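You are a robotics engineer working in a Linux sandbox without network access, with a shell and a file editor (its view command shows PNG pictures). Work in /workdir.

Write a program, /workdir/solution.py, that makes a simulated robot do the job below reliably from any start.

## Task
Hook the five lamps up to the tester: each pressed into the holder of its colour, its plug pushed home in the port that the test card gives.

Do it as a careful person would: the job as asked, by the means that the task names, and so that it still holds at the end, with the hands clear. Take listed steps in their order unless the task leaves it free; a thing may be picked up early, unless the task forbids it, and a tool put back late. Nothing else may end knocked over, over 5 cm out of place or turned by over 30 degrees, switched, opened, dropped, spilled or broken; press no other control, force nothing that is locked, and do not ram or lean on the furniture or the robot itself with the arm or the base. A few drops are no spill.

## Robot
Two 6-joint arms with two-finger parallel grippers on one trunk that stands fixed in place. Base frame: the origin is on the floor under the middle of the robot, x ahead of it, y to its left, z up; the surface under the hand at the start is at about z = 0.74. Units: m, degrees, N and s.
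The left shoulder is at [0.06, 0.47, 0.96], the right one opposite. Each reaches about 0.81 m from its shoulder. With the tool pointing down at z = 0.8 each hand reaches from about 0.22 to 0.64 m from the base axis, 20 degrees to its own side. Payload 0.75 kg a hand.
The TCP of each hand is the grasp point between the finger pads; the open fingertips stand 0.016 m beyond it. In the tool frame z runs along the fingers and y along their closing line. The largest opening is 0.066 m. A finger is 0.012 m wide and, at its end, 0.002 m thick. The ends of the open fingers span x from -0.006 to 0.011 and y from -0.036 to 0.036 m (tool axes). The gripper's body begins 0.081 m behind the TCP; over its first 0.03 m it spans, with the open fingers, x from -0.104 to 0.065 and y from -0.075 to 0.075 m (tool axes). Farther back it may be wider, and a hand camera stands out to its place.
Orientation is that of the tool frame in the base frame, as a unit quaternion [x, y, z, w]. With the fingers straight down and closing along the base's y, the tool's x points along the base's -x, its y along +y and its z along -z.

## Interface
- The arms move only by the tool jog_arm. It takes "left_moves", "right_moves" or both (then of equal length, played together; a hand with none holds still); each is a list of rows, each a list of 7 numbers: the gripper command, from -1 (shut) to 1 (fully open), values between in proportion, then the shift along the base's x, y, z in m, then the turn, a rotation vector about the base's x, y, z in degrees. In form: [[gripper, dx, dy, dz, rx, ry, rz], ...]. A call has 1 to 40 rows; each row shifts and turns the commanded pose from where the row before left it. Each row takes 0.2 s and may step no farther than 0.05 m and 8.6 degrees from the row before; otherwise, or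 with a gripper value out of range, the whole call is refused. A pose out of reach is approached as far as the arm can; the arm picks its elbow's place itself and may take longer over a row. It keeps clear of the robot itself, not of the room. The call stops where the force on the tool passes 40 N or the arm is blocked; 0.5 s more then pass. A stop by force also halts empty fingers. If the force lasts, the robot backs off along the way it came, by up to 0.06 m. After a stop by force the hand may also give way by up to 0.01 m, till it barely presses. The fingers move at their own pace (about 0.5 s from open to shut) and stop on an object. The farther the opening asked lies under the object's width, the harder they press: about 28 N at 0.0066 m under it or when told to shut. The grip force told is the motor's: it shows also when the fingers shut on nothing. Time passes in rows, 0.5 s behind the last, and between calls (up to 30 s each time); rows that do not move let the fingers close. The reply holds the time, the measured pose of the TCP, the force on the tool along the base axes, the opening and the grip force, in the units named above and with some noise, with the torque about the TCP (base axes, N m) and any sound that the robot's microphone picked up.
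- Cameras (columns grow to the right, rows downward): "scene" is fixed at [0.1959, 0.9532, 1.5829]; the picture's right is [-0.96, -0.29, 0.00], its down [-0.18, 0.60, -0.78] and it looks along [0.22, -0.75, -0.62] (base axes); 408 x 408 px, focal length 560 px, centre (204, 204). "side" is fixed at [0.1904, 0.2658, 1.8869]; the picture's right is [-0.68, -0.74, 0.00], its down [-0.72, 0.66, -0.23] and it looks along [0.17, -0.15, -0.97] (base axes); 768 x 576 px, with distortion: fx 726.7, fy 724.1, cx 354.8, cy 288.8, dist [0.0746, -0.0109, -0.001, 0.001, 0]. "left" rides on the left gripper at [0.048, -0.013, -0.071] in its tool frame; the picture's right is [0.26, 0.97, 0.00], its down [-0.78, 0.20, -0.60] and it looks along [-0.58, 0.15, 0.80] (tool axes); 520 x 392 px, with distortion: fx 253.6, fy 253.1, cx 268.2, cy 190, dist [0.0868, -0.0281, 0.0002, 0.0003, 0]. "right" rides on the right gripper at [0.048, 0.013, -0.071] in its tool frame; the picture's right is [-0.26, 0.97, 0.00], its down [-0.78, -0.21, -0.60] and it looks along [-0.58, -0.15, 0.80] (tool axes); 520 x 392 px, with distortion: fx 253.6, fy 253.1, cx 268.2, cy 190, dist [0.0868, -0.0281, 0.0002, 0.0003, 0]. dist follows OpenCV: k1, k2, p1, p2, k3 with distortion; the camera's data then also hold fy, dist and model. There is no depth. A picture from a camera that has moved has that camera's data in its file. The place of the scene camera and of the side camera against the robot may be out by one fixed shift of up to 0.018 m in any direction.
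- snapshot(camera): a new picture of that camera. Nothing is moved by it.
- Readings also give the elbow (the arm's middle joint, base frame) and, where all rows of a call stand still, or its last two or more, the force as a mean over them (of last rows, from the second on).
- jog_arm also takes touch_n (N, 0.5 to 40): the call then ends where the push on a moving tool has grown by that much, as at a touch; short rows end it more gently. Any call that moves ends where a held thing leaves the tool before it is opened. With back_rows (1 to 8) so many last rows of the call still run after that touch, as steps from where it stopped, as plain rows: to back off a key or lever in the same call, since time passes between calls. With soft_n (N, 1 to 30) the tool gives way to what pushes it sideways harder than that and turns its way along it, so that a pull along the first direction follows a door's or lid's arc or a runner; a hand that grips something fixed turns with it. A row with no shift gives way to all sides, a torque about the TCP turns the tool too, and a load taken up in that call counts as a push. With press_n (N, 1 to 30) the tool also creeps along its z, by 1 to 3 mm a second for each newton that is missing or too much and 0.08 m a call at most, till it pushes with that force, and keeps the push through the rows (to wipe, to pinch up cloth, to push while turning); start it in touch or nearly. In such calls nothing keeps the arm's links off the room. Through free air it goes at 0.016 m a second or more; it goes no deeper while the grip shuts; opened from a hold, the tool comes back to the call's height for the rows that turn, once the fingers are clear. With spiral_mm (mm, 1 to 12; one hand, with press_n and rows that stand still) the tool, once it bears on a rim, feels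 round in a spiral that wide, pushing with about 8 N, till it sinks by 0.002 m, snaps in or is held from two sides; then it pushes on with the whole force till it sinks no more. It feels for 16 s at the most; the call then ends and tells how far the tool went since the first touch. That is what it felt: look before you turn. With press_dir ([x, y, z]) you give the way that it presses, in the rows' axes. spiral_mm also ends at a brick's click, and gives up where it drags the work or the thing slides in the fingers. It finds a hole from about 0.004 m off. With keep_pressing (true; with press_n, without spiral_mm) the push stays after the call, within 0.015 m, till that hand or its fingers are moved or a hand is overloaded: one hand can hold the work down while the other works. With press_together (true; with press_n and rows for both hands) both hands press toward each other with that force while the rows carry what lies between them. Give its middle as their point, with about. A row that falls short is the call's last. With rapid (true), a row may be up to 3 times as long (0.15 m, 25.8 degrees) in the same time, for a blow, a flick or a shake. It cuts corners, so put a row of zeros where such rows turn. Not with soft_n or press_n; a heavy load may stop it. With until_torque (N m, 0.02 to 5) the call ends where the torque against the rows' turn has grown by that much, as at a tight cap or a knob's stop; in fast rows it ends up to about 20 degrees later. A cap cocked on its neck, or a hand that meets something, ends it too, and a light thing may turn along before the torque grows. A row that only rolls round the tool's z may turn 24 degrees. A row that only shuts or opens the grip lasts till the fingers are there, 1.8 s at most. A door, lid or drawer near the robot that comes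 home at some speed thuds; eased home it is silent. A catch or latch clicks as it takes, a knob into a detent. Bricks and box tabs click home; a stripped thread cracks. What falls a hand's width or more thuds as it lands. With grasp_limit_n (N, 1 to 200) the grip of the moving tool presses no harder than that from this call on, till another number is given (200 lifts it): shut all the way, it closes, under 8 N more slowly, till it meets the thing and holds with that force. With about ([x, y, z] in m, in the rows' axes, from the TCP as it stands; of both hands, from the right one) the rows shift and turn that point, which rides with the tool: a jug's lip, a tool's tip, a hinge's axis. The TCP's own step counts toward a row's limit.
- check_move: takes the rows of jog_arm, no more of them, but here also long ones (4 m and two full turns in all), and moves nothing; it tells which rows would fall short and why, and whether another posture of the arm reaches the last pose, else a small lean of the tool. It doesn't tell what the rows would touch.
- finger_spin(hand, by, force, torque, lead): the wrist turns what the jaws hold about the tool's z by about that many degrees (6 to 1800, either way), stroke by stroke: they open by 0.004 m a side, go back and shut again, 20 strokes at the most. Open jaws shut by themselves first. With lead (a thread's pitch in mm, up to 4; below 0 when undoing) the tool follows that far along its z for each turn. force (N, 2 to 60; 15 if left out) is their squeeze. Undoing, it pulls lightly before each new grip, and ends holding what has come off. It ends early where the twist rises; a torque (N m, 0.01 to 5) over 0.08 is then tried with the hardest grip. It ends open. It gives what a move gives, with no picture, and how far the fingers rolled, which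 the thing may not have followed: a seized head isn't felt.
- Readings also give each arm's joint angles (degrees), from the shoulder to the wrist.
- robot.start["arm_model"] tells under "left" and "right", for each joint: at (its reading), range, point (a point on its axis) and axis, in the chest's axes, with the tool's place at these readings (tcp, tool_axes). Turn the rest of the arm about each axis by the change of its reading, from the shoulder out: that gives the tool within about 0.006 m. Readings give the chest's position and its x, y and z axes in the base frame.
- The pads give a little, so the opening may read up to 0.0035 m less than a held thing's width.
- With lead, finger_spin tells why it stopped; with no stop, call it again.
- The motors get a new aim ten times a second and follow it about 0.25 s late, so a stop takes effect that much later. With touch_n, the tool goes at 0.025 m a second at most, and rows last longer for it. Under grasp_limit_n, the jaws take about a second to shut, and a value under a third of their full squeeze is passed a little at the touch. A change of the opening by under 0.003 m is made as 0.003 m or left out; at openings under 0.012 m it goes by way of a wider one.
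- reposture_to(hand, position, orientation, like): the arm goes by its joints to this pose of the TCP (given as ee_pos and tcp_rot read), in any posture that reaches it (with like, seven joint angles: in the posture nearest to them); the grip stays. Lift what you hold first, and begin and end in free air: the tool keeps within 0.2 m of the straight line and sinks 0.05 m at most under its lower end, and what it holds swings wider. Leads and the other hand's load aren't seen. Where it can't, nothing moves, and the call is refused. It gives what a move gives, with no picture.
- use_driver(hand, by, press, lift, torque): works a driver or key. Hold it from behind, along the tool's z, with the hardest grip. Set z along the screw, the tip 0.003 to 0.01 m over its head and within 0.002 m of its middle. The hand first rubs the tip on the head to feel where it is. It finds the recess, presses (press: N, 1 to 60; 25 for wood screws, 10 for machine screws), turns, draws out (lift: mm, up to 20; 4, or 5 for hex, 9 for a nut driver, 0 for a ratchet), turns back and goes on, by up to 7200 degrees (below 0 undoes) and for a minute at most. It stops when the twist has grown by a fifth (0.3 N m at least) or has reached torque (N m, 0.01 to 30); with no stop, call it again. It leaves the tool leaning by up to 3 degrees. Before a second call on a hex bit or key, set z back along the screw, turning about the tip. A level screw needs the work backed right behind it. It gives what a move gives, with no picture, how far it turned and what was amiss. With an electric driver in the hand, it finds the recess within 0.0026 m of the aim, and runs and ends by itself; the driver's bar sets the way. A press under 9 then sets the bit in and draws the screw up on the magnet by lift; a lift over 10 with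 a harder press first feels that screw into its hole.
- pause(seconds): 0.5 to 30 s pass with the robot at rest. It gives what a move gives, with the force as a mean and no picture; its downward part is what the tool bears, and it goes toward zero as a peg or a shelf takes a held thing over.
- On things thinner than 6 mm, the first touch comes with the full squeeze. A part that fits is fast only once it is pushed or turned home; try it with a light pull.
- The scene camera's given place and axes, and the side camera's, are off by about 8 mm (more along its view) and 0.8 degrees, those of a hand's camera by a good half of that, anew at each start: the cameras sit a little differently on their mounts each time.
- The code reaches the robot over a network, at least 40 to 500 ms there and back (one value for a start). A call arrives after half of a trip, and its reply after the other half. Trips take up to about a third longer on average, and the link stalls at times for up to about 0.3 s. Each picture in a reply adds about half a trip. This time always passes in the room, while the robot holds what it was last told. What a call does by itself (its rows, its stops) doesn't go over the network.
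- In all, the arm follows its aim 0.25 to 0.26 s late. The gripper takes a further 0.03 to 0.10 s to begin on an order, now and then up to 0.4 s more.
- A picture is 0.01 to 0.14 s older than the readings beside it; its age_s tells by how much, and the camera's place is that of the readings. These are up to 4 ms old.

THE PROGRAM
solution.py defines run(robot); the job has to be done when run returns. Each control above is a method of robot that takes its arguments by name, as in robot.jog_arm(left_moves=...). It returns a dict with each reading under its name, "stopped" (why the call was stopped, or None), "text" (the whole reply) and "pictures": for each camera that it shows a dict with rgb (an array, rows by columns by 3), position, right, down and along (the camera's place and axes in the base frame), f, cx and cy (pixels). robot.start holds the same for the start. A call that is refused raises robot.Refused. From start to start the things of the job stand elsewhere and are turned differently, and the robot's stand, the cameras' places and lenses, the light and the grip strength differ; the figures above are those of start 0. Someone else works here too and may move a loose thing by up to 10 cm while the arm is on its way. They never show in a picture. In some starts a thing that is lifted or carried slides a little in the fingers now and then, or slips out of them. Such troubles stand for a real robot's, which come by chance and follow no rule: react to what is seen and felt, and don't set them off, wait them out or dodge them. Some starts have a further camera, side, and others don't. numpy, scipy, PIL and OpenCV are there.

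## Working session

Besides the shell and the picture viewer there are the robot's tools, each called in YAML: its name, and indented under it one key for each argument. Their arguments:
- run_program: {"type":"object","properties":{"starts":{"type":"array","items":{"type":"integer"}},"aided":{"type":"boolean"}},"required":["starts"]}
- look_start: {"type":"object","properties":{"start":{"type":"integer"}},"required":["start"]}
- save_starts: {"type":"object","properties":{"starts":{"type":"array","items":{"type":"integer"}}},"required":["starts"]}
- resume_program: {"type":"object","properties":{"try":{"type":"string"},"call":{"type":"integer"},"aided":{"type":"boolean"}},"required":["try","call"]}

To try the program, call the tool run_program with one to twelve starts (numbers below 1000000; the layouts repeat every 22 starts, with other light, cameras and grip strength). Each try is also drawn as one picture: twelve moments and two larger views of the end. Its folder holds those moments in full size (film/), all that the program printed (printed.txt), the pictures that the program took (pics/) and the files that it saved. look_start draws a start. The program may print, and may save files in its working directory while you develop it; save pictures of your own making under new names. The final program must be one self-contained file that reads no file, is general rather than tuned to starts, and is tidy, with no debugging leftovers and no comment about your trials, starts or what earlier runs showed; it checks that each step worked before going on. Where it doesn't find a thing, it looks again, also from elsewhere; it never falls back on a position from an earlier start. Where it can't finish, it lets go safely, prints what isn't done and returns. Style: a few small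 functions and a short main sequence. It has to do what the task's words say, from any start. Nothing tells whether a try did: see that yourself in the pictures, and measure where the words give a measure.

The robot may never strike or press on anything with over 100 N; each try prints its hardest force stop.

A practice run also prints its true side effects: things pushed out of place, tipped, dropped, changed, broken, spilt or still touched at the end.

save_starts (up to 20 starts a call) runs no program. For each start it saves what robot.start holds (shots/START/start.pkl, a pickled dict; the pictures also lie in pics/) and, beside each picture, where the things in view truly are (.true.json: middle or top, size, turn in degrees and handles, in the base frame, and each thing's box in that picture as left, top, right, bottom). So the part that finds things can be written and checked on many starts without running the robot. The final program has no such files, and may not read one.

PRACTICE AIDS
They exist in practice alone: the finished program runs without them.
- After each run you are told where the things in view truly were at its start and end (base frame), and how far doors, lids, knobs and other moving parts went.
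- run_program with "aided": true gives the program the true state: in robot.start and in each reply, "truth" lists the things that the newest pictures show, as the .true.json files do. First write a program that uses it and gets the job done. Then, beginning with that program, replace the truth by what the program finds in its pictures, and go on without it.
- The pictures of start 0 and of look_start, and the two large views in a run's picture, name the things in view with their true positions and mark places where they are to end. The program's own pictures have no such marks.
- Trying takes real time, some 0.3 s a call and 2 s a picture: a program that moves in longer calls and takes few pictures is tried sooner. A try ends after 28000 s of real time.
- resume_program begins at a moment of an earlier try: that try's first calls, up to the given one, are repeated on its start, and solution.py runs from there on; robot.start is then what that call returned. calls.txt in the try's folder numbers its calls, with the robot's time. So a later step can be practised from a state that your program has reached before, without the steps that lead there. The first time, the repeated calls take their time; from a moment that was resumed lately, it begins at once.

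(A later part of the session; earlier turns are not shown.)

```bash
cd /workdir && cat w/p3_arm.py && cat w/dev.py && cat w/devsol.py
```

```text
# ---------------------------------------------------------------- the arms

class Setback(Exception):
    """A step that did not go as planned."""


def split(step, stride=0.03):
    n = int(max(norm(step[:3]) / stride, np.degrees(norm(step[3:])) / 8.4)) + 1
    return [step / n] * n


class Arm:
    JOINTS = [0, 1, 3, 4, 5, 6]
    LOW, HIGH = np.array([[-170, -95, 20, -150, 12, -165], [170, 62, 168, 150, 120, 165]])
    PLAY = np.radians([0.9, 2.2, 1.1])                  # how far friction lets a big joint's aim go to and fro without moving it
    GIVE = np.radians([0.5, 0.32, 0.38, 3, 0.65, 3])    # how far each joint gives for one N m

    def __init__(self, robot, side):
        self.robot, self.side = robot, side
        model, chest = robot.start['arm_model'][side], np.array(robot.start['chest position'])
        self.zero = np.radians(model['at'])[self.JOINTS]
        self.points, self.axes = np.array(model['point'])[self.JOINTS] + chest, unit(np.array(model['axis'])[self.JOINTS])
        self.tool = pose(model['tcp'] + chest, Rotation.from_matrix(np.transpose(model['tool_axes'])).as_matrix())
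        self.shoulder = self.points[1]
        self.grip, self.held, self.push, self.other = 1.0, None, 0 * X, None
        self.snapped, self.snaps = False, 0
        self.note(robot.start)
        self.mount = inv(self.pose) @ camera_of(robot.start['pictures'][side])
        self.true_mount = None
        self.rest = pose([0.3, 1.1 * self.shoulder[1], 1.0]) @ leaning(0, 0)

    def note(self, reply):
        def get(name):
            return np.array(reply[f'{self.side}_{name}'])
        self.pose = pose(get('ee_pos'), Rotation.from_quat(get('tcp_rot')).as_matrix())
        self.joints, self.opening = np.radians(get('joint angles'))[self.JOINTS], float(get('opening'))
        self.force, self.elbow, self.time = get('ft_force'), get('elbow'), reply['time']

    def listen(self, reply):
        """Notes a snap, and counts the things that have snapped in less those that have popped out again."""
        heard = str(reply.get('heard'))
        for arm in (self, self.other):
            arm.snapped |= 'snap' in heard
            arm.snaps += heard.count('snap') - heard.count('pop')
        return reply

    def forward(self, q):
        """The tool's pose at these joint angles, and how it moves with each of them."""
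        M, axes, points = np.eye(4), [], []
        for axis, point, R in zip(self.axes, self.points, Rotation.from_rotvec(self.axes * (q - self.zero)[:, None]).as_matrix()):
            axes.append(M[:3, :3] @ axis)
            points.append(place(M, point))
            M = M @ pose(point - R @ point, R)
        M = M @ self.tool
        return M, np.r_[np.cross(axes, M[:3, 3] - np.array(points)).T, np.transpose(axes)]

    def jacobian(self):
        return self.forward(self.joints)[1]

    def solve(self, tools):
        """The joint angles for each of some tool poses, with the elbow up and the wrist bent down."""
        elbow, wrist = self.points[2], self.points[4]
        a, b = norm(elbow - self.shoulder), norm(wrist - elbow)

        def angles(d):
            r = np.clip(norm(d, axis=1), abs(a - b) + 0.001, a + b - 1e-9)
            return np.c_[np.arctan2(d[:, 1], d[:, 0]) * np.sign(self.axes[0, 2]),
                         -np.arcsin(unit(d)[:, 2]) - np.arccos((a * a + r * r - b * b) / (2 * a * r)), -np.arccos((a * a + b * b - r * r) / (2 * a * b))]
        turns = angles((tools @ inv(self.tool) @ np.r_[wrist, 1])[:, :3] - self.shoulder) - angles(wrist[None] - self.shoulder)
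        R = Rotation.from_rotvec(turns[:, :1] * self.axes[0]) * Rotation.from_rotvec(turns[:, 1:] @ self.axes[1:3])
        straight, J = self.forward(np.r_[self.zero[:3], 0, 0, 0])
        F = np.c_[J[3:, 3:5], np.cross(J[3:, 3], J[3:, 4])]
        return np.c_[self.zero[:3] + turns, Rotation.from_matrix(F.T @ R.inv().as_matrix() @ tools[:, :3, :3] @ straight[:3, :3].T @ F).as_euler('XYX')]

    def strain(self, tools):
        """A cost for each tool pose that grows towards the joints' limits and the singular postures; 1 at the edge of what works."""
        q = np.degrees(self.solve(tools))
        beyond = np.minimum(np.maximum(self.LOW - q, q - self.HIGH), 40)
        return (np.exp(beyond / 10) + (np.maximum(beyond, 0) / 4) ** 2).sum(1)

    def stiffness(self, way):
        """How much the force reading grows as the aim shifts this way while the joints stick (N/m)."""
        J = self.jacobian()
        return norm(np.linalg.solve(J.T, np.linalg.solve(J, np.r_[way, 0, 0, 0]) / self.GIVE)[:3])

    def jog(self, steps):
        """Moves the aim by these steps: shifts, or shifts and turns."""
        rows = [[self.grip, *map(float, np.r_[step[:3], np.degrees(step[3:]), np.zeros(6 - len(step))])] for step in steps]
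        for first in range(0, len(rows), 40):
            try:
                reply = self.listen(self.robot.jog_arm(**{self.side + '_moves': rows[first:first + 40]}))
            except self.robot.Refused as refusal:
                raise Setback(f'a move of the {self.side} arm was refused') from refusal
            self.note(reply)
            self.other.note(reply)
            if reply['stopped']:
                self.push = self.other.push = 0 * X
                raise Setback(f'the {self.side} arm was stopped')

    def go(self, target, within=0.01):
        for _ in range(3):
            step = gap(self.pose, target)
            if norm(step[:3]) > within or np.degrees(norm(step[3:])) > 4:
                self.jog(split(step))

    def run_up(self, way, straight):
        """Shifts that take up the play of each big joint in the sense in which it turns along the way, and then go straight along it."""
        turns = inv(self.jacobian())[:3, :3]
        rate = turns @ way
        sweep = np.linalg.solve(turns, np.sign(rate) * np.maximum(self.PLAY - straight * abs(rate), 0.004 * abs(rate)))
        return [share * sweep for share in (0.5, 0.3, 0.2)] + split(straight * way, 0.005)

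    def step(self, step, run_up):
        """Makes a step by way of a run-up. After the same run-up the joints' friction leaves the tool the same way off its aim."""
        self.jog(split(step - np.r_[sum(run_up), np.zeros(len(step) - 3)]) + [0 * X] + run_up)

    def land(self, target, run_up, within):
        """Goes to a pose with some precision, or to just above what is in the way. Small turns are left out, because the arm makes them in jumps."""
        for _ in range(4):
            step = gap(self.pose, target)
            turned = np.degrees(norm(step[3:])) > 1.5
            if turned or norm(step[:3]) > within:
                self.step(step if turned else step[:3], run_up)
            if self.force[2] > 10:
                self.step((self.force[2] - 5) / self.stiffness(Z) * Z, run_up)
                break
        return apart(self.pose, target)

    def swing_to(self, target):
        """The largest turn of a joint between its present angle and that for the target (degrees)."""
        return np.degrees(abs(self.solve(target[None])[0] - self.joints)).max()

    def unwind(self):
        """Bends a wrist that has flipped over back through its straight position, above the things."""
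        self.jog(split(max(CLEAR - self.pose[2, 3], 0) * Z))
        path = [self.forward(np.r_[self.joints[:4], bend, self.joints[5]])[0] for bend in np.arange(self.joints[4], 0.6, 0.14)]
        self.jog(list(map(gap, path, path[1:])))

    def travel(self, target, within=0.015):
        """Goes to a pose above the things, turning as even joint motion would, which keeps the wrist from flipping."""
        if self.joints[4] < 0:
            self.unwind()
        up, over = (pose(max(CLEAR - M[2, 3], 0) * Z) @ M for M in (self.pose, target))
        start, end = self.solve(np.array([up, over]))
        way, swing = over[:3, 3] - up[:3, 3], np.degrees(abs(end - start))
        shares = np.linspace(0, 1, int(max(norm(way) / 0.03, swing.sum() / 14, swing.max() / 8)) + 2)[1:-1]
        path = [self.pose, up, *(pose(up[:3, 3] + t * way, self.forward(start + t * (end - start))[0][:3, :3]) for t in shares), over, target]
        self.jog([row for step in map(gap, path, path[1:]) if step.any() for row in split(step)])
        self.go(target, within)

    def bear(self, push, shift=0 * X, then=()):
        """Pushes straight with this force, by aiming as far beyond the tool as the joints give under it."""
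        tool, J = self.forward(self.joints)
        old, new = (gap(tool, self.forward(self.joints + self.GIVE * (force @ J[:3]))[0]) for force in (self.push, push))
        self.push = push
        self.jog([*split(new - old + np.r_[shift, 0, 0, 0], 0.006), *then])

    def boxes(self):
        """The room that the hand and the forearm take up, as boxes."""
        wrist = place(self.pose, -0.2 * Z)
        forearm = pointing((wrist + self.elbow) / 2, unit(wrist - self.elbow)), [norm(wrist - self.elbow) / 2, 0.045, 0.045]
        return [(self.pose @ pose([0, 0, -0.03]), [0.02, 0.035, 0.045]), (self.pose @ pose([-0.02, 0, -0.11]), [0.09, 0.078, 0.035]),
                (self.pose @ back(0.18), [0.045, 0.045, 0.07]), forearm]

    def set_opening(self, opening):
        grip = float(np.clip(opening / 0.033 - 1, -1, 1))
        if grip != self.grip:
            self.grip = grip
            self.jog([np.zeros(6)])

    def look(self):
        picture = self.listen(self.robot.snapshot(camera=self.side))['pictures'][self.side]
        self.pose = camera_of(picture) @ inv(self.mount)
        if self.true_mount is None:
            self.calibrate(View(picture, camera_of(picture)))
        view = View(picture, self.pose @ (self.mount if self.true_mount is None else self.true_mount))
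        for side, hull in itertools.product((-1, 1), FINGER_HULLS):
            view.hide(place(self.pose, (hull + [0, self.opening / 2, 0]) * [1, side, 1]))
        view.expose()
        return view

    def calibrate(self, view):
        """Finds where the camera truly sits on the gripper, from where the fingers show."""
        pivot = pose(self.mount[:3, 3])
        fingers, _ = fit(view, finger_model(self.opening, pivot[:3, 3]), self.pose @ pivot, [5, 5, 5, 0.25, 0.25, 0.25], 0.7)
        if fingers is not None:
            self.true_mount = pivot @ inv(fingers) @ view.camera
"""dev harness: logs steps, saves looks with overlays and resumable states"""
import sys, os, pickle, time, traceback, builtins
sys.path.insert(0,'/workdir/w')
import core
from core import *
np.set_printoptions(precision=3,suppress=True,linewidth=200)
class Abort(BaseException): pass
MAXSET,MAXCALLS=12,850
class S: sets=0; calls=0; t=0.0; depth=0; n=0; truth={}; view=None; LOG=None; last=None
def say(*a):
    if S.LOG is None: S.LOG=open('log.txt','w')
    print(f'{S.calls:4d} {S.t:5.0f} '+' '*S.depth+' '.join(map(str,a)),file=S.LOG,flush=True)
def mm(g): return '['+' '.join(f'{v:.1f}' for v in np.r_[g[:3]*1000,np.degrees(g[3:])])+']'
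def ps(M): return 'None' if M is None else f'({M[0,3]*1000:.0f},{M[1,3]*1000:.0f},{M[2,3]*1000:.0f} h{heading(M[:3,0]):.0f} e{np.degrees(np.arcsin(np.clip(M[2,0],-1,1))):.0f})'
def draw(view,model,M,im,z=1,bad=False):
    E,uv,n,seen=outline(view,model,M); off,st=nearest_edges(view,uv,n,E[:,9:],2)
    for p,s,o,t in zip(uv,seen,off,st):
        if s: cv2.circle(im,tuple(np.clip((p+.5)*z-.5,-99,9999).round().astype(int).tolist()),1,(255,0,255) if bad else (0,255,0) if abs(o)<1.2 and t>5 else (0,0,255),-1)
class Spy:
    def __init__(s,r): s.r=r; s.start=r.start; s.Refused=r.Refused
    def __getattr__(s,k):
        f=getattr(s.r,k)
        def g(**kw):
            if S.sets>MAXSET or S.calls>MAXCALLS: raise Abort
            try: r=f(**kw)
            except s.Refused as e: say('   > REFUSED',k,str(e)[:400]); raise
            S.calls+=1; S.t=r.get('time',S.t); S.last=r
            if k=='snapshot': S.truth={t['name']:t for t in r.get('truth',[])}; S.pic=r['pictures'][kw['camera']]
            extra=[l for l in r['text'].split('\n') if not l.startswith(('left_','right_','chest','time','left j','right j','stops so far'))] if k!='snapshot' else []
            if extra: say('   >',' | '.join(extra)[:260])
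            return r
        return g
def wrap(cls,name,pre=None,post=None):
    f=getattr(cls,name)
    def g(self,*a,**k):
        if pre: say(name,pre(self,*a,**k))
        S.depth+=1
        try: r=f(self,*a,**k)
        except Setback as e:
            if not hasattr(e,'told'): say('!! SETBACK',e,*([S.last['left_opening'],S.last['right_opening']] if 'gripped' in str(e) else [])); e.told=1; S.sets+=1
            raise
        finally: S.depth-=1
        if post:
            t=post(self,r,*a,**k)
            if t: say(name,'->',t)
        return r
    setattr(cls,name,g)
def flush():
    if S.view is not None: cv2.imwrite(f'looks/{S.n:03d}.jpg',S.view.im,[1,92])
def install():
    os.makedirs('looks',exist_ok=True); core.print=lambda *a:say('PRINT',*a)
    look=Arm.look
    def look2(self):
        flush(); S.n+=1; S.view=None; v=look(self); S.view=v
        v.im=cv2.resize((255*(np.clip(S.pic['rgb']/255.*v.rgb.mean()/S.pic['rgb'].mean(),0,1))**.8).astype(np.uint8)[...,::-1],None,fx=2,fy=2,interpolation=cv2.INTER_CUBIC)
        pickle.dump(dict(pic=S.pic,camera=v.camera,tool=self.pose,opening=self.opening,truth=S.truth,side=self.side),open(f'looks/{S.n:03d}.pkl','wb'))
        say(f'#{S.n} look',self.side,(self.pose[:3,3]*1000).round(),np.degrees(self.joints).round()); return v
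    Arm.look=look2
    fit0=core.fit
    def fit2(view,model,guess,sigma,least=0.5):
        M,share=fit0(view,model,guess,sigma,least)
        nm=getattr(getattr(model,'__self__',None),'name',model.__qualname__.split('_')[0])
        say('  fit',nm,f'{share:.2f}',ps(guess) if M is None else ps(M)+' d'+mm(gap(np.eye(4),inv(guess)@M)),'FAIL' if M is None else '')
        if hasattr(view,'im'): draw(view,model,guess if M is None else M,view.im,2,M is None)
        S.fits=getattr(S,'fits',[]); S.fits.append((S.n,nm,guess,sigma,M,share))
        return M,share
    core.fit=fit2
    mv=lambda m:f'{m.arm.side} cost {m.cost:.2f} angle {m.angle} skew {getattr(m,"skew",0)} rolls {np.degrees(np.arctan2(m.pick_roll[2,1],m.pick_roll[1,1])):.0f},{np.degrees(np.arctan2(m.put_roll[2,1],m.put_roll[1,1])):.0f} goal {ps(m.goal)}'
    def state(job,thing):
        if thing.done: return '(done) '+thing.name
        robots=[a.robot for a in job.arms]
        for a in job.arms: a.robot=None
        pickle.dump(job,open(f'state_{S.calls}.pkl','wb'))
        for a,r in zip(job.arms,robots): a.robot=r
        S.name=thing.name; return '=========== '+thing.name
    def tr(thing):
        t=S.truth.get(thing.colour+(' plate lamp' if isinstance(thing,Lamp) else ' lamp plug')); T=S.truth.get('lamp tester')
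        if not t: return ''
        s=f" true {t['centre']} tilt {t.get('tilt')}"
        if T: s+=f" rel {(place(inv(pose(T['centre'])@turn('Z',(T['yaw']+180)%180-90)),t['centre'])*1000).round()}"
        return s
    wrap(Job,'mount',state)
    wrap(Job,'find_tester',lambda j,*a:'',lambda j,r,*a:ps(j.tester)+str(j.colours))
    wrap(Job,'read_card',lambda j:'',lambda j,r:str({k:int(v) for k,v in r.items()}))
    wrap(Job,'survey',lambda j:'',lambda j,r:' '.join(t.name[0]+t.name[-4]+ps(t.pose) for t in j.things))
    wrap(Job,'order',None,lambda j,r,*a:str(r))
    wrap(Job,'find',lambda j,t:t.name,lambda j,r,t:(ps(t.pose) if r else 'NOT FOUND')+tr(t))
    wrap(Job,'plan',None,lambda j,r,*a:mv(r))
    wrap(Job,'approach',None,lambda j,r,*a:mv(r))
    def pk(j,r,t,m): S.held=m.arm.held; return f'opening {m.arm.opening} off {mm(gap(t.grip(m.angle,not upright(t.pose)),inv(m.arm.held)))}'
    wrap(Job,'pick',None,pk)
    wrap(Job,'see_held',None,lambda j,r,v,t,a:mm(gap(np.eye(4),inv(S.held)@a.held)))
    wrap(Job,'see_seated',None,lambda j,r,v,t:f'{t.name} {r and mm(gap(np.eye(4),inv(j.tester@t.seat)@t.pose))} {tr(t)}')
    wrap(Job,'check',lambda j:'',lambda j,r:str([t.name for t in j.things if not t.done]))
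    wrap(Job,'recover',lambda j,*a:''); wrap(Job,'set_down',lambda j,*a:'',lambda j,r,t,*a:ps(t.pose))
    land0,step0=Arm.land,Arm.step
    def land(a,M,ru,w):
        tr=[f'({gap(a.pose,M)[2]*1000:.1f} {a.force[2]:.0f}N)']
        def step(b,*x):
            try: step0(b,*x)
            finally: tr.append(f'({gap(a.pose,M)[2]*1000:.1f} {a.force[2]:.0f}N)')
        Arm.step=step
        try: return land0(a,M,ru,w)
        finally: Arm.step=step0; say(f'land -> off {mm(gap(a.pose,M))} z{M[2,3]*1000:.0f} w{w*1000:.1f} k{a.stiffness(Z)/1000:.1f}',*tr)
    Arm.land=land; wrap(Arm,'unwind',lambda a:np.degrees(a.joints).round(),lambda a,r:str(np.degrees(a.joints).round()))
    k0,h0,b0=Job.poke,Job.press_home,Arm.bear
    f=lambda t:'({:.1f} {:.1f} {:.1f})'.format(*t)
    def poke(job,t,m):
        a=m.arm; K=job.tester@m.goal; t0=tip(t,a,K)*1000; q=np.degrees(a.joints).round(); slip=gap(np.eye(4),inv(S.held)@a.held)
        r=k0(job,t,m); t1=tip(t,a,K)*1000
        S.pokes=getattr(S,'pokes',[]); S.pokes.append((S.calls,S.n,t.name,a.side,t0,t1,r,q))
        say('poke','in' if r else 'MISS',f(t0),f(t1),f'q{q[1]:.0f},{q[2]:.0f} slip {slip[0]*1000:.0f},{np.degrees(slip[4]):.0f}'); return r
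    def press(job,t,a):
        K=job.tester@t.home; tr=[tip(t,a,K)*1000]; top=[0]; F=[]
        def bear(b,*x):
            try: b0(b,*x)
            finally:
                if b is a: tr.append(tip(t,a,K)*1000); F.append(norm(a.force)); top[0]=max(top[0],norm(x[0]))
                else: say('brace',x[0][2],'F',b.force,'at',(place(inv(job.tester),b.pose[:3,3])*1000).round(),np.degrees(b.joints).round())
        Arm.bear=bear
        try: h0(job,t,a)
        finally: Arm.bear=b0
        say('push','SNAP' if a.snapped else 'FAIL',f'{top[0]:.1f}N',' '.join(f'{t[0]:.1f}' for t in tr[:-1]),f(tr[-2]) if len(tr)>1 else '','F',np.round(F[:-1]).astype(int))
    Job.poke,Job.press_home=poke,press
    l0=Job.lay_out
    def lay(j,t,a,*x):
        c=S.calls; l0(j,t,a,*x)
        say('laid' if S.calls>c else 'left',ps(j.plugs[t.colour].pose))
    Job.lay_out=lay
    r0=Job.reconsider
    def rec(j,t,m):
        g,r=m.goal,m.put_roll; r0(j,t,m)
        if g is not m.goal or abs(r-m.put_roll).max()>.01 or m.slant: say('reconsider',mv(m),'slant',m.slant)
    Job.reconsider=rec
    wrap(Job,'line_up'); wrap(Job,'insert'); wrap(Job,'advance')
    wrap(Job,'hold_down',lambda j,a,y:f'{a.side} y {y*1000:.0f}')
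def main(robot,body=None):
    install(); t=time.process_time()
    try: (body or core.run)(Spy(robot))
    except Abort: say('ABORT')
    except Exception: say(traceback.format_exc()); print(traceback.format_exc()[-600:])
    flush(); pickle.dump(getattr(S,'fits',[]),open('fits.pkl','wb')); pickle.dump(getattr(S,'pokes',[]),open('pokes.pkl','wb')); say('cpu',round(time.process_time()-t))
def resume(robot,path):
    job=pickle.load(open('/workdir/runs/'+path,'rb')); r=robot.pause(seconds=0.5)
    for a,b in zip(job.arms,job.arms[::-1]): a.robot=robot; a.note(r); a.other=b
    for t in job.things: t.failures=getattr(t,'failures',[]); t.proud=0
    job.booked=[]
    for a in job.arms: a.snaps=sum(t.done for t in job.things)
    return job
import sys; sys.path.insert(0,'/workdir/w')
import dev
def run(robot): dev.main(robot)
```

```bash
cd /workdir && sed -n 1,493p w/p1_see.py
```

```text
"""Hooks five lamps up to the tester: each lamp into the holder of its colour, then its plug into the port on the card.

Everything is found with the hand cameras and measured anew by the hand that works on it, because the arms'
readings are only good locally. Poses are 4 x 4 matrices in the base frame. A lamp's or plug's own frame has
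its origin where the pin leaves the body, and the pin points along x; a socket's frame is that of the thing at home in it.
"""
import contextlib
import itertools

import cv2
import numpy as np
from scipy.optimize import linear_sum_assignment
from scipy.spatial.transform import Rotation

X, Y, Z = np.eye(3)
inv, norm = np.linalg.inv, np.linalg.norm

TABLE, RACK_TOP, TESTER_TOP, CLEAR = 0.74, 0.762, 0.795, 0.91
PITCH, LEAD, TRAIL, PATIENCE = 0.048, 0.35, 0.32, 3600
PAINT = {'orange': np.array([245, 150, 35.]), 'red': np.array([200, 40, 40.]), 'white': np.array([225, 232, 235.]),
         'blue': np.array([40, 90, 215.]), 'green': np.array([40, 160, 70.])}
PALEST = {'orange': 0.58, 'red': 0.4, 'blue': 0.48, 'green': 0.3}
CASE, DARK, ANY = np.array([85, 98, 118.]), -np.ones(3), np.zeros(3)
FINGER_HULLS = [np.array(corners) / 1000 for corners in (
    [[9.5, -1, 17], [-3, -1, 17], [9.5, 3, 17], [-25, 6.5, -52], [17, 25, -32], [3.5, 9.5, -68]],
    [[x, y, z] for x, z in ((20, -61.5), (26.5, -50.5), (23.5, -42.5), (16, -38)) for y in (16, 29)],
    [[22, 5.8, -30], [18, 30.5, -38], [14, 34, -107], [22, 9.8, -79], [-55, 7.5, -65]])]


# ---------------------------------------------------------------- geometry

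def pose(p=(0, 0, 0), R=np.eye(3)):
    M = np.eye(4)
    M[:3, :3], M[:3, 3] = R, p
    return M


def turn(axes, *degrees):
    return pose(R=Rotation.from_euler(axes, np.squeeze(degrees), degrees=True).as_matrix())


def nudge(x):
    return pose(x[:3], Rotation.from_rotvec(x[3:]).as_matrix())


def gap(A, B):
    """The shift and the rotation vector (base axes) that lead from pose A to pose B."""
    return np.r_[B[:3, 3] - A[:3, 3], Rotation.from_matrix(B[:3, :3] @ A[:3, :3].T).as_rotvec()]


def apart(A, B):
    return norm(A[:3, 3] - B[:3, 3])


def place(M, points):
    return np.asarray(points) @ M[:3, :3].T + M[:3, 3]


def unit(v):
    return v / np.maximum(norm(v, axis=-1, keepdims=True), 1e-12)


def heading(v):
    return np.degrees(np.arctan2(v[1], v[0]))


def grid(*axes):
    return np.stack(np.meshgrid(*axes, indexing='ij'), -1)


def ramp(value, zero, one):
    return np.clip((value - zero) / (one - zero), 0, 1)


def leaning(yaw, tilt):
    """A tool that points down, with its tip tilted towards the heading yaw and its camera behind."""
    return turn('ZY', yaw, 180 - tilt)


def upright(M):
    return M[2, 0] < -0.7


def back(distance):
    return pose(-distance * Z)


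def pointing(p, axis):
    """The pose at p whose x lies along the axis and whose y is level."""
    side = unit(np.cross(Z if abs(axis[2]) < 0.7 else X, axis))
    return pose(p, np.c_[axis, side, np.cross(axis, side)])


# ---------------------------------------------------------------- pictures

def sample(image, uv):
    flat = np.ascontiguousarray(uv, np.float32).reshape(-1, 2)
    rows = np.resize(flat, (len(flat) // 1000 + 1, 1000, 2))
    values = cv2.remap(image, rows, None, cv2.INTER_LINEAR, borderMode=cv2.BORDER_REPLICATE)
    return values.reshape(-1, *image.shape[2:])[:len(flat)].reshape(uv.shape[:-1] + image.shape[2:])


def tint(colour):
    return ANY if colour == 'white' else PAINT[colour] - PAINT[colour].mean()


def likeness(rgb, colour):
    """How much colours look like a paint or like the tester's 'case', from 0 to 1."""
    grey = rgb.mean(-1)
    hue = rgb - grey[..., None]
    richness = norm(hue, axis=-1) / (grey + 5)
    if colour == 'case':
        return ramp((rgb[..., 2] - rgb[..., 0]) / (grey + 5), -0.03, 0.07) * ramp(richness, 0.55, 0.4) * ramp(grey, 160, 135) * ramp(grey, 40, 60)
    if colour == 'white':
        return ramp(richness, 0.25, 0.15) * ramp(grey, 110, 150)
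    return ramp(unit(hue) @ unit(tint(colour)), 0.9, 0.96) * ramp(richness - PALEST[colour], 0, 0.2)


def camera_of(picture):
    return pose(picture['position'], Rotation.from_matrix(np.c_[picture['right'], picture['down'], picture['along']]).as_matrix())


class View:
    """A hand camera's picture, with the camera's pose and the part of it that the fingers leave free."""

    def __init__(self, picture, camera):
        self.rgb = cv2.GaussianBlur(picture['rgb'].astype(np.float32), (0, 0), 0.7)
        self.camera, self.eye = camera, camera[:3, 3]
        self.f = np.array([picture['f'], picture.get('fy', picture['f'])])
        self.centre = np.array([picture['cx'], picture['cy']])
        self.dist = np.array(picture.get('dist', np.zeros(5)), float)
        self.free = np.ones(self.rgb.shape[:2], np.float32)
        self.free[:3] = self.free[-3:] = self.free[:, :3] = self.free[:, -3:] = 0

    def project(self, points):
        P = place(inv(self.camera), points)
        xy = P[..., :2] / np.maximum(P[..., 2:], 0.005)
        r2 = np.minimum((xy ** 2).sum(-1, keepdims=True), 2.5)
        k1, k2, p1, p2 = self.dist[:4]
        return (xy * (1 + k1 * r2 + k2 * r2 ** 2 + 2 * (xy @ [[p2], [p1]])) + r2 * [p2, p1]) * self.f + self.centre

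    def hide(self, corners):
        cv2.fillConvexPoly(self.free, cv2.convexHull(self.project(corners).round().astype(np.int32)), 0)

    def expose(self):
        self.rgb *= np.clip(190 / np.percentile(self.rgb.mean(2)[self.free > 0], 88), 0.6, 1.6)

    def shows(self, colour):
        """The likeness of each pixel to a colour; hidden ones get a low value."""
        return np.where(self.free > 0, likeness(self.rgb, colour), 0.2).astype(np.float32)

    def marks(self):
        """How much each pixel stands out from its surroundings; hidden ones get a middling value."""
        return np.where(self.free > 0, ramp(norm(self.rgb - cv2.blur(self.rgb, (31, 31)), axis=2), 15, 50), 0.4).astype(np.float32)

    def at(self, image, points):
        return sample(image, self.project(points))


# ---------------------------------------------------------------- fitting outlines

def edge(points, outward, contrast):
    """Outline samples: place, direction, outward direction, and the colour inside less that outside."""
    n = len(points) - 1
    return np.c_[(points[1:] + points[:-1]) / 2, unit(np.diff(points, axis=0)), np.broadcast_to(outward, (n, 3)), np.tile(unit(contrast), (n, 1))]


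def line(a, b, outward, n, contrast):
    return edge(np.linspace(a, b, n + 1), outward, contrast)


def arc(centre, radius, a, b, n, contrast, span=180, outward=None):
    t = np.radians(np.linspace(-span, span, n + 1))
    d = np.outer(np.cos(t), a) + np.outer(np.sin(t), b)
    return edge(centre + radius / np.cos((t[1] - t[0]) / 2) * d, d[1:] + d[:-1] if outward is None else outward, contrast)


def outline(view, model, M):
    """The samples of a model at pose M, with their pixels, their normals and whether they are in sight."""
    E = model(place(inv(M), view.eye))
    uv, along, out = (view.project(place(M, E[:, :3] + d)) for d in (0, 1e-4 * E[:, 3:6], 1e-4 * E[:, 6:9]))
    n = unit((along - uv)[:, ::-1] * [1, -1])
    n *= np.where((n * (out - uv)).sum(1) < 0, -1, 1)[:, None]
    return E, uv, n, sample(view.free, uv) > 0.9


def strength(step, contrast):
    """How well a step in colour suits an edge's contrast; a contrast of zero is suited by any step."""
    return np.where(contrast.any(-1), (step * contrast).sum(-1), norm(3 * step - 2 * step.mean(-1, keepdims=True), axis=-1))


def search(view, model, guess, sigma):
    """The rough pose, as a nudge of the guess, at which the model's outline shows the most contrast."""
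    rng = np.random.default_rng(0)
    x, spread = np.zeros(6), np.diag(sigma ** 2)
    shade = np.log(view.rgb + 15) * 60
    size = norm(sigma[:3]) * view.f[0] / max(apart(view.camera, guess), 0.05)
    for reach in np.geomspace(np.clip(size / 2, 3, 12), 2, 5):
        E, _, n, _ = outline(view, model, guess @ nudge(x))
        xs = rng.multivariate_normal(x, spread, 800)
        uv = view.project(place(guess, E[:, :3] @ Rotation.from_rotvec(xs[:, 3:]).as_matrix().transpose(0, 2, 1) + xs[:, None, :3]))
        score = sum(np.clip(strength(sample(shade, uv - k * n) - sample(shade, uv + k * n), E[:, 9:]), -20, 60) for k in (reach, reach / 3))
        best = xs[np.argsort(-(score * sample(view.free, uv)).sum(1))[:40]]
        x, spread = best[:15].mean(0), 1.5 * np.cov(best.T)
    return x


def nearest_edges(view, uv, n, contrast, reach):
    """How far along its normal each sample's edge lies in the picture (pixels), and how steep it is."""
    s = np.arange(-reach - 1, reach + 1.01, 0.5)
    profile = sample(view.rgb, uv[:, None] + s[:, None] * n[:, None])
    slope = strength(profile[:, :-2] - profile[:, 2:], contrast[:, None]) * np.maximum(130 / (profile.mean((1, 2)) + 20), 1)[:, None]
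    a, b, c = slope[:, :-2], slope[:, 1:-1], slope[:, 2:]
    merit = np.where((b >= a) & (b > c), np.minimum(b, 40) * np.exp(-0.5 * (s[2:-2] / reach) ** 2), 0)
    k, i = np.arange(len(uv)), merit.argmax(1)
    a, b, c = a[k, i], b[k, i], c[k, i]
    return s[2:-2][i] + 0.25 * (a - c) / np.minimum(a - 2 * b + c, -1e-6), b * (merit.max(1) > 0)


def refine(view, model, guess, sigma, x):
    """Draws the outline to the nearest edges. Gives the nudge and how many samples found theirs, of how many in sight."""
    for reach in (5, 3, 2, 2):
        E, uv, n, seen = outline(view, model, guess @ nudge(x))
        offset, slope = nearest_edges(view, uv, n, E[:, 9:], reach)
        found = uv + offset[:, None] * n
        trust = np.minimum(slope / 25, 1) * (seen & (slope > 5))

        def miss(x):
            return ((view.project(place(guess @ nudge(x), E[:, :3])) - found) * n).sum(1)

        J = (np.stack([miss(x + d) for d in 1e-5 * np.eye(6)], 1) - miss(x)[:, None]) / 1e-5
        for _ in range(3):
            r = miss(x)
            w = 2 * trust / (1 + (3.5 * r / reach) ** 2)
            x = x - np.linalg.solve(J.T @ (J * w[:, None]) + np.diag(sigma ** -2), J.T @ (w * r) + x / sigma ** 2)
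    return x, int(((trust > 0) & (abs(miss(x)) < 1.2)).sum()), int(seen.sum())


def fit(view, model, guess, sigma, least=0.5):
    """Lays a model's outline on the picture's edges; sigma is the doubt about the guess (mm and degrees, in its own axes).
    Gives the pose, or None if less than the least share of the outline finds an edge, and that share."""
    sigma = np.r_[np.divide(sigma[:3], 1000), np.radians(sigma[3:])]

    def best(*starts):
        return max((refine(view, model, guess, sigma, x) for x in starts), key=lambda result: result[1] - norm(result[0] / sigma) ** 2)
    x = best(np.zeros(6), search(view, model, guess, sigma))[0]
    nearer = 0.07 * np.r_[place(inv(guess), view.eye) - x[:3], 0, 0, 0]
    x, hits, seen = best(x, x + nearer, x - nearer)
    return guess @ nudge(x) if hits >= max(least * seen, 20) else None, hits / (seen + 5)


def finger_model(opening, origin):
    parts = []
    for s in (-1, 1):
        a, b = np.array([[0.0085, s * (opening / 2 + 0.0006), 0.016], [-0.0016, s * (opening / 2 + 0.0003), 0.0152]]) - origin
        parts += [line(a, b, [0, -s, 1], 8, DARK), line(a, a + [0.0059, s * 0.0136, -0.03], X, 25, DARK),
                  line(b, b + [-0.018, s * 0.005, -0.05], [-1, -s, 0], 25, DARK)]
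    return lambda eye: np.vstack(parts)


# ---------------------------------------------------------------- the tester

def holder(k):
    """The k-th holder from the left in the tester's frame: the middle of its top, x to its back and y to the left."""
    return pose([0, (2 - k) * PITCH, 0.0016]) @ turn('Y', 90)


def port(k):
    return pose([-0.0565, (2 - k) * PITCH, -0.0288])


def lettering(middle, up, left, right, n):
    """The outline of a block of light print: its two sides and, with n samples each, its top and bottom."""
    sides = [line(middle + y * Y - 0.8 * up, middle + y * Y + 0.8 * up, s * Y, 5, -DARK) for y, s in ((left, 1), (right, -1))]
    return sides + [line(middle + left * Y + s * up, middle + right * Y + s * up, s * up, n, -DARK) for s in (-1, 1)]


def tester_model(colours, in_the_way):
    """The tester's outline, less what is hidden behind some balls (middle and radius, in the tester's frame)."""
    top = [line([-0.056, -0.125, -0.0542], [-0.056, 0.125, -0.0542], [-1, 0, -1], 60, DARK),
           line([0.0544, -0.125, -0.001], [0.0544, 0.125, -0.001], [1, 0, 1], 30, DARK)]
    front = []
    for k, colour in enumerate(colours):
        middle, narrow = (2 - k) * PITCH * Y, 0.0012 * (k == 0)
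        top += [arc(middle, 0.01805, X, Y, 28, PAINT[colour] - CASE), arc(middle + 0.0004 * Z, 0.00425, X, Y, 8, DARK)]
        top += lettering(middle - 0.0423 * X, 0.009 * X, 0.005 - 2.2 * narrow, 1.2 * narrow - 0.0045, 2)
        front += [arc(place(port(k), 0.0011 * X), radius, Y, Z, 12, shade) for radius, shade in ((0.00296, DARK), (0.00416, -DARK))]
        for word in ((0.0171 - narrow, -0.006 - narrow, 6), (-0.0108 - narrow, narrow / 2 - 0.0163, 1)):
            front += lettering(middle + [-0.0554, 0, -0.0096], 0.0058 * Z, *word)

    def model(eye):
        ends = [line([-0.05, s * 0.1292, -0.001], [0.05, s * 0.1292, -0.001], s * Y, 12, DARK) for s in (-1, 1) if s * eye[1] < 0.12]
        ends += [line([-0.054, s * 0.129, -0.005], [-0.054, s * 0.129, -0.046], s * Y, 12, DARK) for s in (-1, 1) if s * eye[1] < 0.12 and eye[0] < -0.08]
        E = np.vstack(top + ends + (front if eye[0] < -0.1 and eye[2] < 0.15 else []))
        for middle, radius in in_the_way:
            E = E[norm(np.cross(unit(E[:, :3] - eye), middle - eye), axis=1) > radius]
        return E
    return model


ON_DISCS = [arc(holder(k)[:3, 3], 0.013, X, Y, 6, ANY)[:, :3] for k in range(5)]
ON_CASE = grid([-0.017, 0.017], PITCH * np.arange(-2.5, 3), [0]).reshape(-1, 3)


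def swing_tester(view, M, colours):
    """The pose M, swung about the camera till most of the discs and of the case lie on their colours."""
    angles = np.radians(np.arange(-14, 14.1, 0.7))
    poses = np.array([view.camera @ nudge(np.r_[0, 0, 0, a, b, 0]) for a in angles for b in angles]) @ inv(view.camera) @ M

    def share(colour, points):
        return view.at(view.shows(colour), points @ poses[:, :3, :3].swapaxes(1, 2) + poses[:, None, :3, 3]).mean(1)
    return poses[np.argmax(sum(map(share, colours, ON_DISCS)) * share('case', ON_CASE))]


def spot_tester(view, colours=None):
    """The pose at which five discs in a row show on the case, and their colours; None if there is none."""
    paints = {colour: view.shows(colour) for colour in PAINT}
    discs = [paints[colour] for colour in colours] if colours else [np.max(list(paints.values()), 0)] * 5
    case = view.shows('case')
    spots = grid(np.arange(0.28, 0.72, 0.004), np.arange(-0.36, 0.36, 0.004), TESTER_TOP + np.array([-0.01, 0, 0.01])).reshape(-1, 1, 3)
    spots = spots[view.at(cv2.blur(case, (91, 91)), spots)[:, 0] > 0.15]
    best, M = 0.25, None
    for yaw in range(-45, 46, 3) if len(spots) else ():
        R = turn('Z', yaw)
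        rings = np.array([view.at(discs[k], spots + place(R, ON_DISCS[k])).mean(1) for k in range(5)])
        score = np.sqrt(rings.mean(0) * rings.min(0)) * view.at(case, spots + place(R, ON_CASE)).mean(1)
        if score.max() > best:
            best, M = score.max(), pose(spots[score.argmax(), 0]) @ R
    if M is None or colours:
        return M, colours
    match = np.array([[view.at(paints[colour], place(M, ON_DISCS[k])).mean() for colour in PAINT] for k in range(5)])
    rows, order = linear_sum_assignment(-match)
    return (M, [list(PAINT)[i] for i in order]) if match[rows, order].min() > 0.45 else (None, None)


# ---------------------------------------------------------------- lamps and plugs

class Thing:
    """A lamp or a plug. PAINTED, BLACK and their surroundings are points with z towards the camera."""

    def __init__(self, colour):
        self.colour, self.name = colour, f'{colour} {type(self).__name__.lower()}'
        self.pose = self.seat = self.home = None
        self.handled = self.snapped = self.done = False
        self.proud, self.failures = 0, []

    def at_home(self):
        """Whether its pin is in the right socket, however deep."""
        return self.seat is not None and apart(self.seat, self.home) < 0.001

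    def swivel(self, axes, *degrees):
        """A turn about the place where the fingers hold it."""
        return pose(self.STATION * X) @ turn(axes, *degrees) @ pose(-self.STATION * X)

    def balls(self):
        """Its body as a row of balls (middle and radius) in the tester's frame, if it sits in a socket."""
        return [] if self.seat is None else [(place(self.seat, x * X), 0.6 * self.WIDTH) for x in np.arange(-0.003, -0.028, -0.008)]

    def box(self, M):
        """The room that it takes up at pose M, with a plug's stiff end of lead: the pose of the middle and the half sizes."""
        return M @ pose(-self.LENGTH / 2 * X), np.array([self.LENGTH, self.WIDTH, self.WIDTH]) / 2

    def looks(self, view, spots, axis, paint):
        """How well the picture suits this thing with its painted part at each of the spots."""
        towards = view.eye - spots
        up = unit(towards - np.outer(towards @ axis, axis))
        frames = np.stack([np.broadcast_to(axis, up.shape), np.cross(up, axis), up], 1)

        def values(image, points):
            return view.at(image, spots[:, None] + (points - self.MIDDLE).reshape(-1, 3) @ frames)
        painted, beside = values(view.rgb, self.PAINTED).mean(1, keepdims=True), values(view.rgb, self.BY_PAINTED)
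        distinct = ramp(norm(beside - painted, axis=2), 10, 30) * ramp(beside.max(2), 40, 70)
        dark = ramp(values(view.rgb, self.BLACK).mean((1, 2)) / (values(view.rgb, self.BY_BLACK).mean((1, 2)) + 1), 0.85, 0.3)
        alike = values(paint, self.PAINTED).mean(1) - 0.8 * (self.colour != 'white') * values(paint, self.BY_PAINTED).mean(1)
        return np.maximum(alike, 0) ** 2 * distinct.mean(1) ** 2 * dark * values(view.free, self.BLACK).min(1)

    def candidates(self, view, allowed):
        """The likeliest poses of this thing in the picture."""
        paint, grey, found = view.shows(self.colour), view.rgb.mean(2), []
        black = ((grey < 0.6 * cv2.blur(grey, (31, 31))) * view.free).astype(np.float32)
        for level, axes in self.RESTS:
            spots = grid(np.arange(0.15, 0.75, 0.002), np.arange(-0.58, 0.58, 0.002), [level])[:, :, 0]
            by_black = cv2.dilate(view.at(black, spots), np.ones((23, 23))) > 0.5
            spots = spots[by_black & (view.at(cv2.blur(paint, (3, 3)), spots) > 0.7)]
            spots = spots[allowed(spots, level)]
            if len(spots):
                scores = np.array([self.looks(view, spots, axis, paint) for axis in axes])
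                for _ in range(3):
                    a, i = np.unravel_index(scores.argmax(), scores.shape)
                    found.append((scores[a, i], pointing(spots[i], axes[a]) @ pose(-self.MIDDLE)))
                    scores[:, norm(spots - spots[i], axis=1) < 0.02] = 0
        return [M for score, M in sorted(found, key=lambda item: -item[0])[:4] if score > 0.05]

    def locate(self, view, guess, sigma):
        return fit(view, self.model, guess, sigma)

    def measure(self, view, guess, sigma):
        """This thing's pose near the guess, or None if its outline or its colour doesn't show there, and how sure that is (about 1 is sure)."""
        M, share = self.locate(view, guess, sigma)
        if M is not None:
            skin = self.MIDDLE + 0.4 * self.WIDTH * unit(place(inv(M), view.eye) * [0, 1, 1]) + np.outer([-0.006, -0.002, 0.002], X)
            if likeness(view.at(view.rgb, place(M, skin)) * 1.3, self.colour).max() > 0.3:
                return M, share + 0.4 * self.looks(view, place(M, [self.MIDDLE]), M[:3, 0], view.shows(self.colour))[0]
        return None, 0

    def grip(self, angle, lying):
        """The tool's pose in this thing's frame, with the pads on its axis, or as much higher as the table demands."""
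        G = pose(self.STATION * X) @ leaning(0, angle) @ pose([-0.0025, 0, -0.01])
        up = np.sign(np.cos(np.radians(angle)))
        lowest = (up * place(G, [[0.011, 0, 0.018], [-0.006, 0, 0.018]])[:, 2]).min()
        return pose(lying * up * max(0.002 - self.WIDTH / 2 - lowest, 0) * Z) @ G


LEVEL_AXES = [turn('Z', yaw)[:3, 0] for yaw in range(0, 360, 12)]


class Lamp(Thing):
    WIDTH, WIDEST, LENGTH, PIN, ENTERED, STATION, BEST_AIM = 0.021, 0.023, 0.038, 0.0137, 0.0045, -0.017, -1.0
    ANGLES = {110: 0.15, 115: 0, 120: 0, 125: 0.03, 130: 0.08, 135: 0.15, 140: 0.25, 145: 0.4, 150: 0.6, 165: 50, 180: 50, 195: 50}
    MIDDLE = -0.029 * X
    PAINTED = grid([-0.033, -0.028], [-0.004, 0, 0.004], [0.005])
    BY_PAINTED = np.r_[grid([-0.034, -0.027], [-0.016, 0.016], [0]).reshape(-1, 3), [[-0.047, 0, 0]]]
    BLACK = grid([-0.015, -0.009, -0.004], [-0.006, 0, 0.006], [0.009])
    BY_BLACK = grid([-0.015, -0.006], [-0.016, 0.016], [0])
    RESTS = [(RACK_TOP + 0.029, [-Z]), (TESTER_TOP + 0.029, [-Z]), (TABLE + 0.0105, LEVEL_AXES), (TESTER_TOP + 0.0105, LEVEL_AXES)]

    def locate(self, view, guess, sigma):
        """The lead leaves a lamp along -z; on one that lies, that is the side which shows darker."""
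        M, share = super().locate(view, guess if upright(guess) else pointing(guess[:3, 3], guess[:3, 0]), sigma)
        if M is None or upright(M):
            return M, share
        stub = grid([-0.0075, -0.0055], [0], [-0.013, -0.016, -0.019])
        return min((M @ turn('X', roll) for roll in (-90, 90)), key=lambda M: view.at(view.rgb, place(M, stub)).mean()), share

    def model(self, eye):
        body, dome, neck, crown = 0.0102, 0.00955, -0.02255 * X, -0.02755 * X
        a, glass = unit(eye * [0, 1, 1]), tint(self.colour) if norm(eye) > 0.15 else ANY    # from near by, the dome mirrors the gripper
        b, half = np.cross(a, X), np.arccos(min(body / norm(eye[1:]), 1))
        parts = [arc(0 * X, body, a, b, 20, DARK, np.degrees(half), a + X), arc(neck, dome, a, b, 20, PAINT[self.colour], np.degrees(half), a + X)]
        for s in (-1, 1):
            d = a * np.cos(half) + s * b * np.sin(half)
            parts += [line(body * d, body * d + neck, d, 12, DARK), line(dome * d + neck, dome * d + crown, d, 4, glass)]
        if eye[0] > 0.02:
            parts += [line(0.002 * X + 0.003 * d, 0.012 * X + 0.003 * d, d, 8, ANY) for d in (b, -b)]
            parts[0] = arc(0 * X, body, -a, b, 20, DARK, 180 - np.degrees(half))
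        e = eye - crown
        k = min(dome / norm(e), 0.9)
        return np.vstack(parts + [arc(crown + k * k * e, dome * np.sqrt(1 - k * k), np.cross(unit(e), b), b, 24, glass, 85)])


class Plug(Thing):
    WIDTH, WIDEST, LENGTH, PIN, ENTERED, STATION, BEST_AIM = 0.012, 0.0165, 0.05, 0.009, 0.0022, -0.017, 0.2
    ANGLES = {20: 0.2, 25: 0.03, 30: 0, 35: 0.2, 40: 0.6, 10: 50, 0: 50, -15: 50, 170: 50, 180: 50, 195: 50, 210: 50}
    MIDDLE = -0.013 * X
    PAINTED = grid([-0.021, -0.016, -0.01, -0.005], [-0.003, 0.003], [0.004])
    BY_PAINTED = np.r_[grid([-0.02, -0.013, -0.006], [-0.013, 0.013], [0]).reshape(-1, 3), [[0.015, 0, 0], [0.019, 0, 0]]]
    BLACK = np.r_[grid([-0.031, -0.034], [-0.0015, 0.0015], [0.001]).reshape(-1, 3), [[-0.039, 0, 0], [-0.043, 0, 0]]]
    BY_BLACK = grid([-0.04, -0.033], [-0.009, 0.009], [0])
    RESTS = [(TABLE + 0.006, LEVEL_AXES), (TESTER_TOP + 0.006, LEVEL_AXES)]

    def locate(self, view, guess, sigma):
        """A loose plug may lie on an edge or stand on its nose, which shows only from near by. Its roll is left out, as the fingers undo it."""
        M, share = super().locate(view, guess, sigma)
        if self.seat is not None:
            return M, share
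        pitch = -np.degrees(np.arcsin(guess[2, 0]))
        for pitch, roll in itertools.product((pitch, 30 * (pitch < 15)), (0, 45)) if apart(view.camera, guess) < 0.25 else ():
            if share < 0.82:
                attitude = pose(place(guess, self.MIDDLE)) @ turn('ZYX', heading(guess[:3, 0]), pitch, roll) @ pose(-self.MIDDLE)
                M, share = max((M, share), super().locate(view, attitude, [4, 4, 5, 8, 6, 8]), key=lambda item: item[1] + 0.03 * (item[0] is M))
        return M if M is None else pointing(M[:3, 3], M[:3, 0]), share

    def model(self, eye):
        half, rounding, pin = np.array([0.0114, 0.0044, 0.0044]), 0.0015, 0.00225
        eye, parts = eye - self.MIDDLE, []
        for d, corner in itertools.product(np.eye(3), itertools.product((-1, 1), repeat=3)):
            if d @ corner > 0 and (1 - d) @ (eye * corner > half) == 1:
                middle = (1 - d) * corner * half
                out = unit(np.cross(d, eye - middle))
                middle += rounding * out * np.sign(out @ middle)
                before_case = self.colour == 'white' and middle[0] > 0.01 and norm(eye) < 0.11
                parts.append(line(middle - half * d, middle + half * d, middle, 16 if d[0] else 7, -DARK if before_case else tint(self.colour)))
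        up = unit(eye * [0, 1, 1])
        side = np.cross(X, up)
        for d in (side, -side):
            parts += [line(-0.013 * X + 0.0039 * d, -0.023 * X + 0.0025 * d, d, 10, DARK), line(0.013 * X + pin * d, 0.0205 * X + pin * d, d, 6, ANY)]
        parts.append(arc(0.0205 * X, pin, np.cross(unit(eye - 0.0205 * X), side), side, 6, ANY, 80))
        if eye[0] < -0.013:
            parts.append(arc(-0.013 * X, 0.0039, up, side, 10, -PAINT[self.colour], 80, up + X))
        E = np.vstack(parts)
        spans = np.sort((np.array([-half, half])[:, None] - eye) / (E[:, :3] - eye + 1e-12), axis=0)
        E[:, :3] += self.MIDDLE
        return E[spans[0].max(1) > np.minimum(spans[1].min(1), 1)]
```

```bash
cd /workdir && ls runs | tail -14 && R=$(ls -d runs/054_start5707*) && grep -v "fit " $R/log.txt | awk '$1>=195 && $1<=225' | cut -c1-220; sed -n 205,218p $R/calls.txt | cut -c1-400
```

```text
052_start263
053_start243
054_start10313
054_start11414
054_start12517
054_start1301
054_start2404
054_start3503
054_start4606
054_start5707
054_start6808
054_start7910
054_start8111
054_start9212
 195   429   laid (310,-111,746 h176 e0)
 197   432     #39 look right [ 444. -104.  903.] [ 54.  33.  78. -32.  64.  87.]
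 197   432     see_held -> [-0.5 0.5 -0.0 0.0 -0.1 0.7]
 199   434     #40 look right [ 516. -106.  889.] [ 46.  43.  61. -25.  67.  69.]
 199   434     see_held -> [-0.5 0.5 -0.0 0.0 -0.2 0.9]
 201   439     land -> off [-1.4 -0.1 -1.5 -0.4 0.3 -0.7] z844 w3.0 k1.2 (-44.7 -0N) (-2.5 3N) (-1.5 3N)
 202   439     #41 look right [ 523. -104.  846.] [ 46.  48.  60. -25.  63.  69.]
 202   439     see_held -> [-0.4 0.4 0.2 0.0 -0.2 0.9]
 208   450    poke in (-3.9 -1.7 -1.6) (9.1 0.2 -0.6) q47,62 slip -0,-0
 212   457       > heard: snap
 213   459    push SNAP 13.7N 9.1 11.0 11.6 12.0 12.8 (12.8 0.2 -0.8) F [ 8 12 21 17]
 214   460     > heard: pop
 215   461 mount =========== blue plug
 215   461  find blue plug
 217   464   #42 look right [ 242. -107.  941.] [ 68.  10. 101. -10.  65.  72.]
 217   464  find -> (333,-75,739 h129 e4) true [0.333, -0.085, 0.747] tilt 88
 217   464  plan -> right cost 1.71 angle 25 skew 0 rolls 0,20 goal (-56,48,-29 h0 e0)
 219   471   #43 look right [ 369. -126.  841.] [  36.   33.   90.   33.   65. -109.]
 219   471  approach -> right cost 1.64 angle 30 skew 0 rolls 0,20 goal (-56,48,-29 h0 e0)
 220   479   land -> off [-2.8 4.4 1.3 0.2 0.1 0.3] z791 w6.0 k1.3 (-50.7 4N) (1.3 3N)
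 221   479   #44 look right [ 345. -108.  789.] [  41.   35.   97.   32.   50. -105.]
 224   486   land -> off [-0.7 -1.3 -0.5 0.4 0.2 0.1] z761 w1.8 k1.5 (-28.0 3N) (-1.0 3N) (2.1 4N) (-0.5 5N)
 225   486  pick -> opening 0.0109 off [1.4 0.0 0.4 0.0 0.0 0.0]
205 445.2 s jog_arm
206 447.2 s jog_arm
207 448.4 s jog_arm
208 449.5 s jog_arm
209 450.5 s jog_arm
210 451.5 s jog_arm
211 454.1 s jog_arm
212 456.7 s jog_arm
213 458.9 s jog_arm
214 459.8 s jog_arm
215 461.4 s jog_arm
216 464.2 s jog_arm
217 464.3 s snapshot
218 471.2 s jog_arm
```

```bash
cd /workdir && grep -l "pop" runs/*/log.txt | while read f; do echo "## $f"; grep -v "fit " $f | grep -B3 -A2 "pop" | cut -c1-200; done | tail -150
```

```text
## runs/027_start5/log.txt
1935  5363     > stopped in row 19 (left hand): the force on the tool passed its limit at 40 N (the readings are from after the stop); the commanded pose is now the measured one
1935  5363  recover 
1936  5365   set_down 
1937  5368       > heard: pop
1939  5372        > left hand out of reach, approached as far as the arm can: row 7 (row 7: the arm would meet the robot's body; short by 0.003 m and 0.0 degrees)
1941  5377    land -> off [0.4 -0.0 -4.5 0.2 0.9 0.5]
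## runs/030_start10/log.txt
 365   879   land -> off [-0.6 0.9 -0.4 -0.4 0.6 -0.5]
 366   881  pick -> opening 0.0129 off [-1.3 0.0 -0.4 0.0 0.0 0.0]
 367   883  set_down 
 368   888      > heard: pop
 369   888   #85 look right [ 274. -247.  919.] [ 52.  -4. 124. -10.  58.  58.]
 372   902   land -> off [0.8 -0.2 0.4 -0.3 -0.3 -0.6]
## runs/037_start115/log.txt
 522  1313   #120 look left [ 318. -114.  788.] [ 66.  58.  50.  -0.  53. -28.]
 526  1322   land -> off [5.4 3.6 0.5 0.1 0.1 0.7]
 527  1323  pick -> opening 0.0109 off [3.2 -0.0 -0.9 -0.0 0.0 -0.0]
 529  1330        > heard: pop
 531  1331     #121 look left [383.  82. 916.] [ 57.  24.  87. -22.  57.  59.]
 531  1331     see_held -> [-1.5 0.1 4.0 0.0 0.4 0.2]
## runs/037_start121/log.txt
 315   810  pick -> opening 0.0199 off [1.3 -0.0 -0.7 0.0 0.0 0.0]
 319   819      > heard: snap
 320   821   push SNAP 9.2N 8.3 9.5 10.4 10.8 11.5 (11.5 1.7 -1.9) F [ 4 11 13 15]
 322   824      > heard: pop
 322   824 mount =========== white plug
 322   824  find white plug
## runs/039_start145/log.txt
 328   730     see_held -> [1.4 -0.1 -4.8 -0.1 7.0 1.1]
 328   730     find_tester 
 331   738      #67 look right [378. -49. 988.] [ 58.  25.  70. -15.  72.  47.]
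 332   742         > heard: pop
 334   742      #68 look right [ 275.  -12. 1002.] [ 72.  25.  69. -20.  80.  75.]
 337   749      #69 look right [ 425. -111.  995.] [ 50.  22.  74. -16.  71.  53.]
 340   753      #70 look right [401.  48. 973.] [ 64.  43.  46. -24.  72.  53.]
 341   758         > heard: pop
 342   758      #71 look right [ 331. -124. 1016.] [56. 12. 84. -9. 78. 57.]
 344   763      #72 look right [312.  43. 996.] [ 68.  34.  54. -12.  76.  40.]
## runs/054_start5707/log.txt
 208   450    poke in (-3.9 -1.7 -1.6) (9.1 0.2 -0.6) q47,62 slip -0,-0
 212   457       > heard: snap
 213   459    push SNAP 13.7N 9.1 11.0 11.6 12.0 12.8 (12.8 0.2 -0.8) F [ 8 12 21 17]
 214   460     > heard: pop
 215   461 mount =========== blue plug
 215   461  find blue plug
## runs/054_start8111/log.txt
 390   905    brace -7.0 F [-6.7  9.4 22.3] at [ 32. -69.  20.] [ 42.  60.  59.  67.  24. -48.]
 391   907    brace -11.592962967060071 F [ 1.   1.8 25.2] at [ 33. -70.  20.] [ 42.  60.  59.  68.  24. -48.]
 392   908    brace -16.070304948816233 F [ 2.4  3.  36. ] at [ 32. -70.  20.] [ 42.  60.  59.  67.  24. -49.]
 405   940      > heard: pop
 405   940   brace 0.0 F [ 25.2 -21.8 -11.6] at [ 22. -85.   7.] [ 42.  59.  59.  64.  24. -44.]
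 406   946      > heard: snap
```

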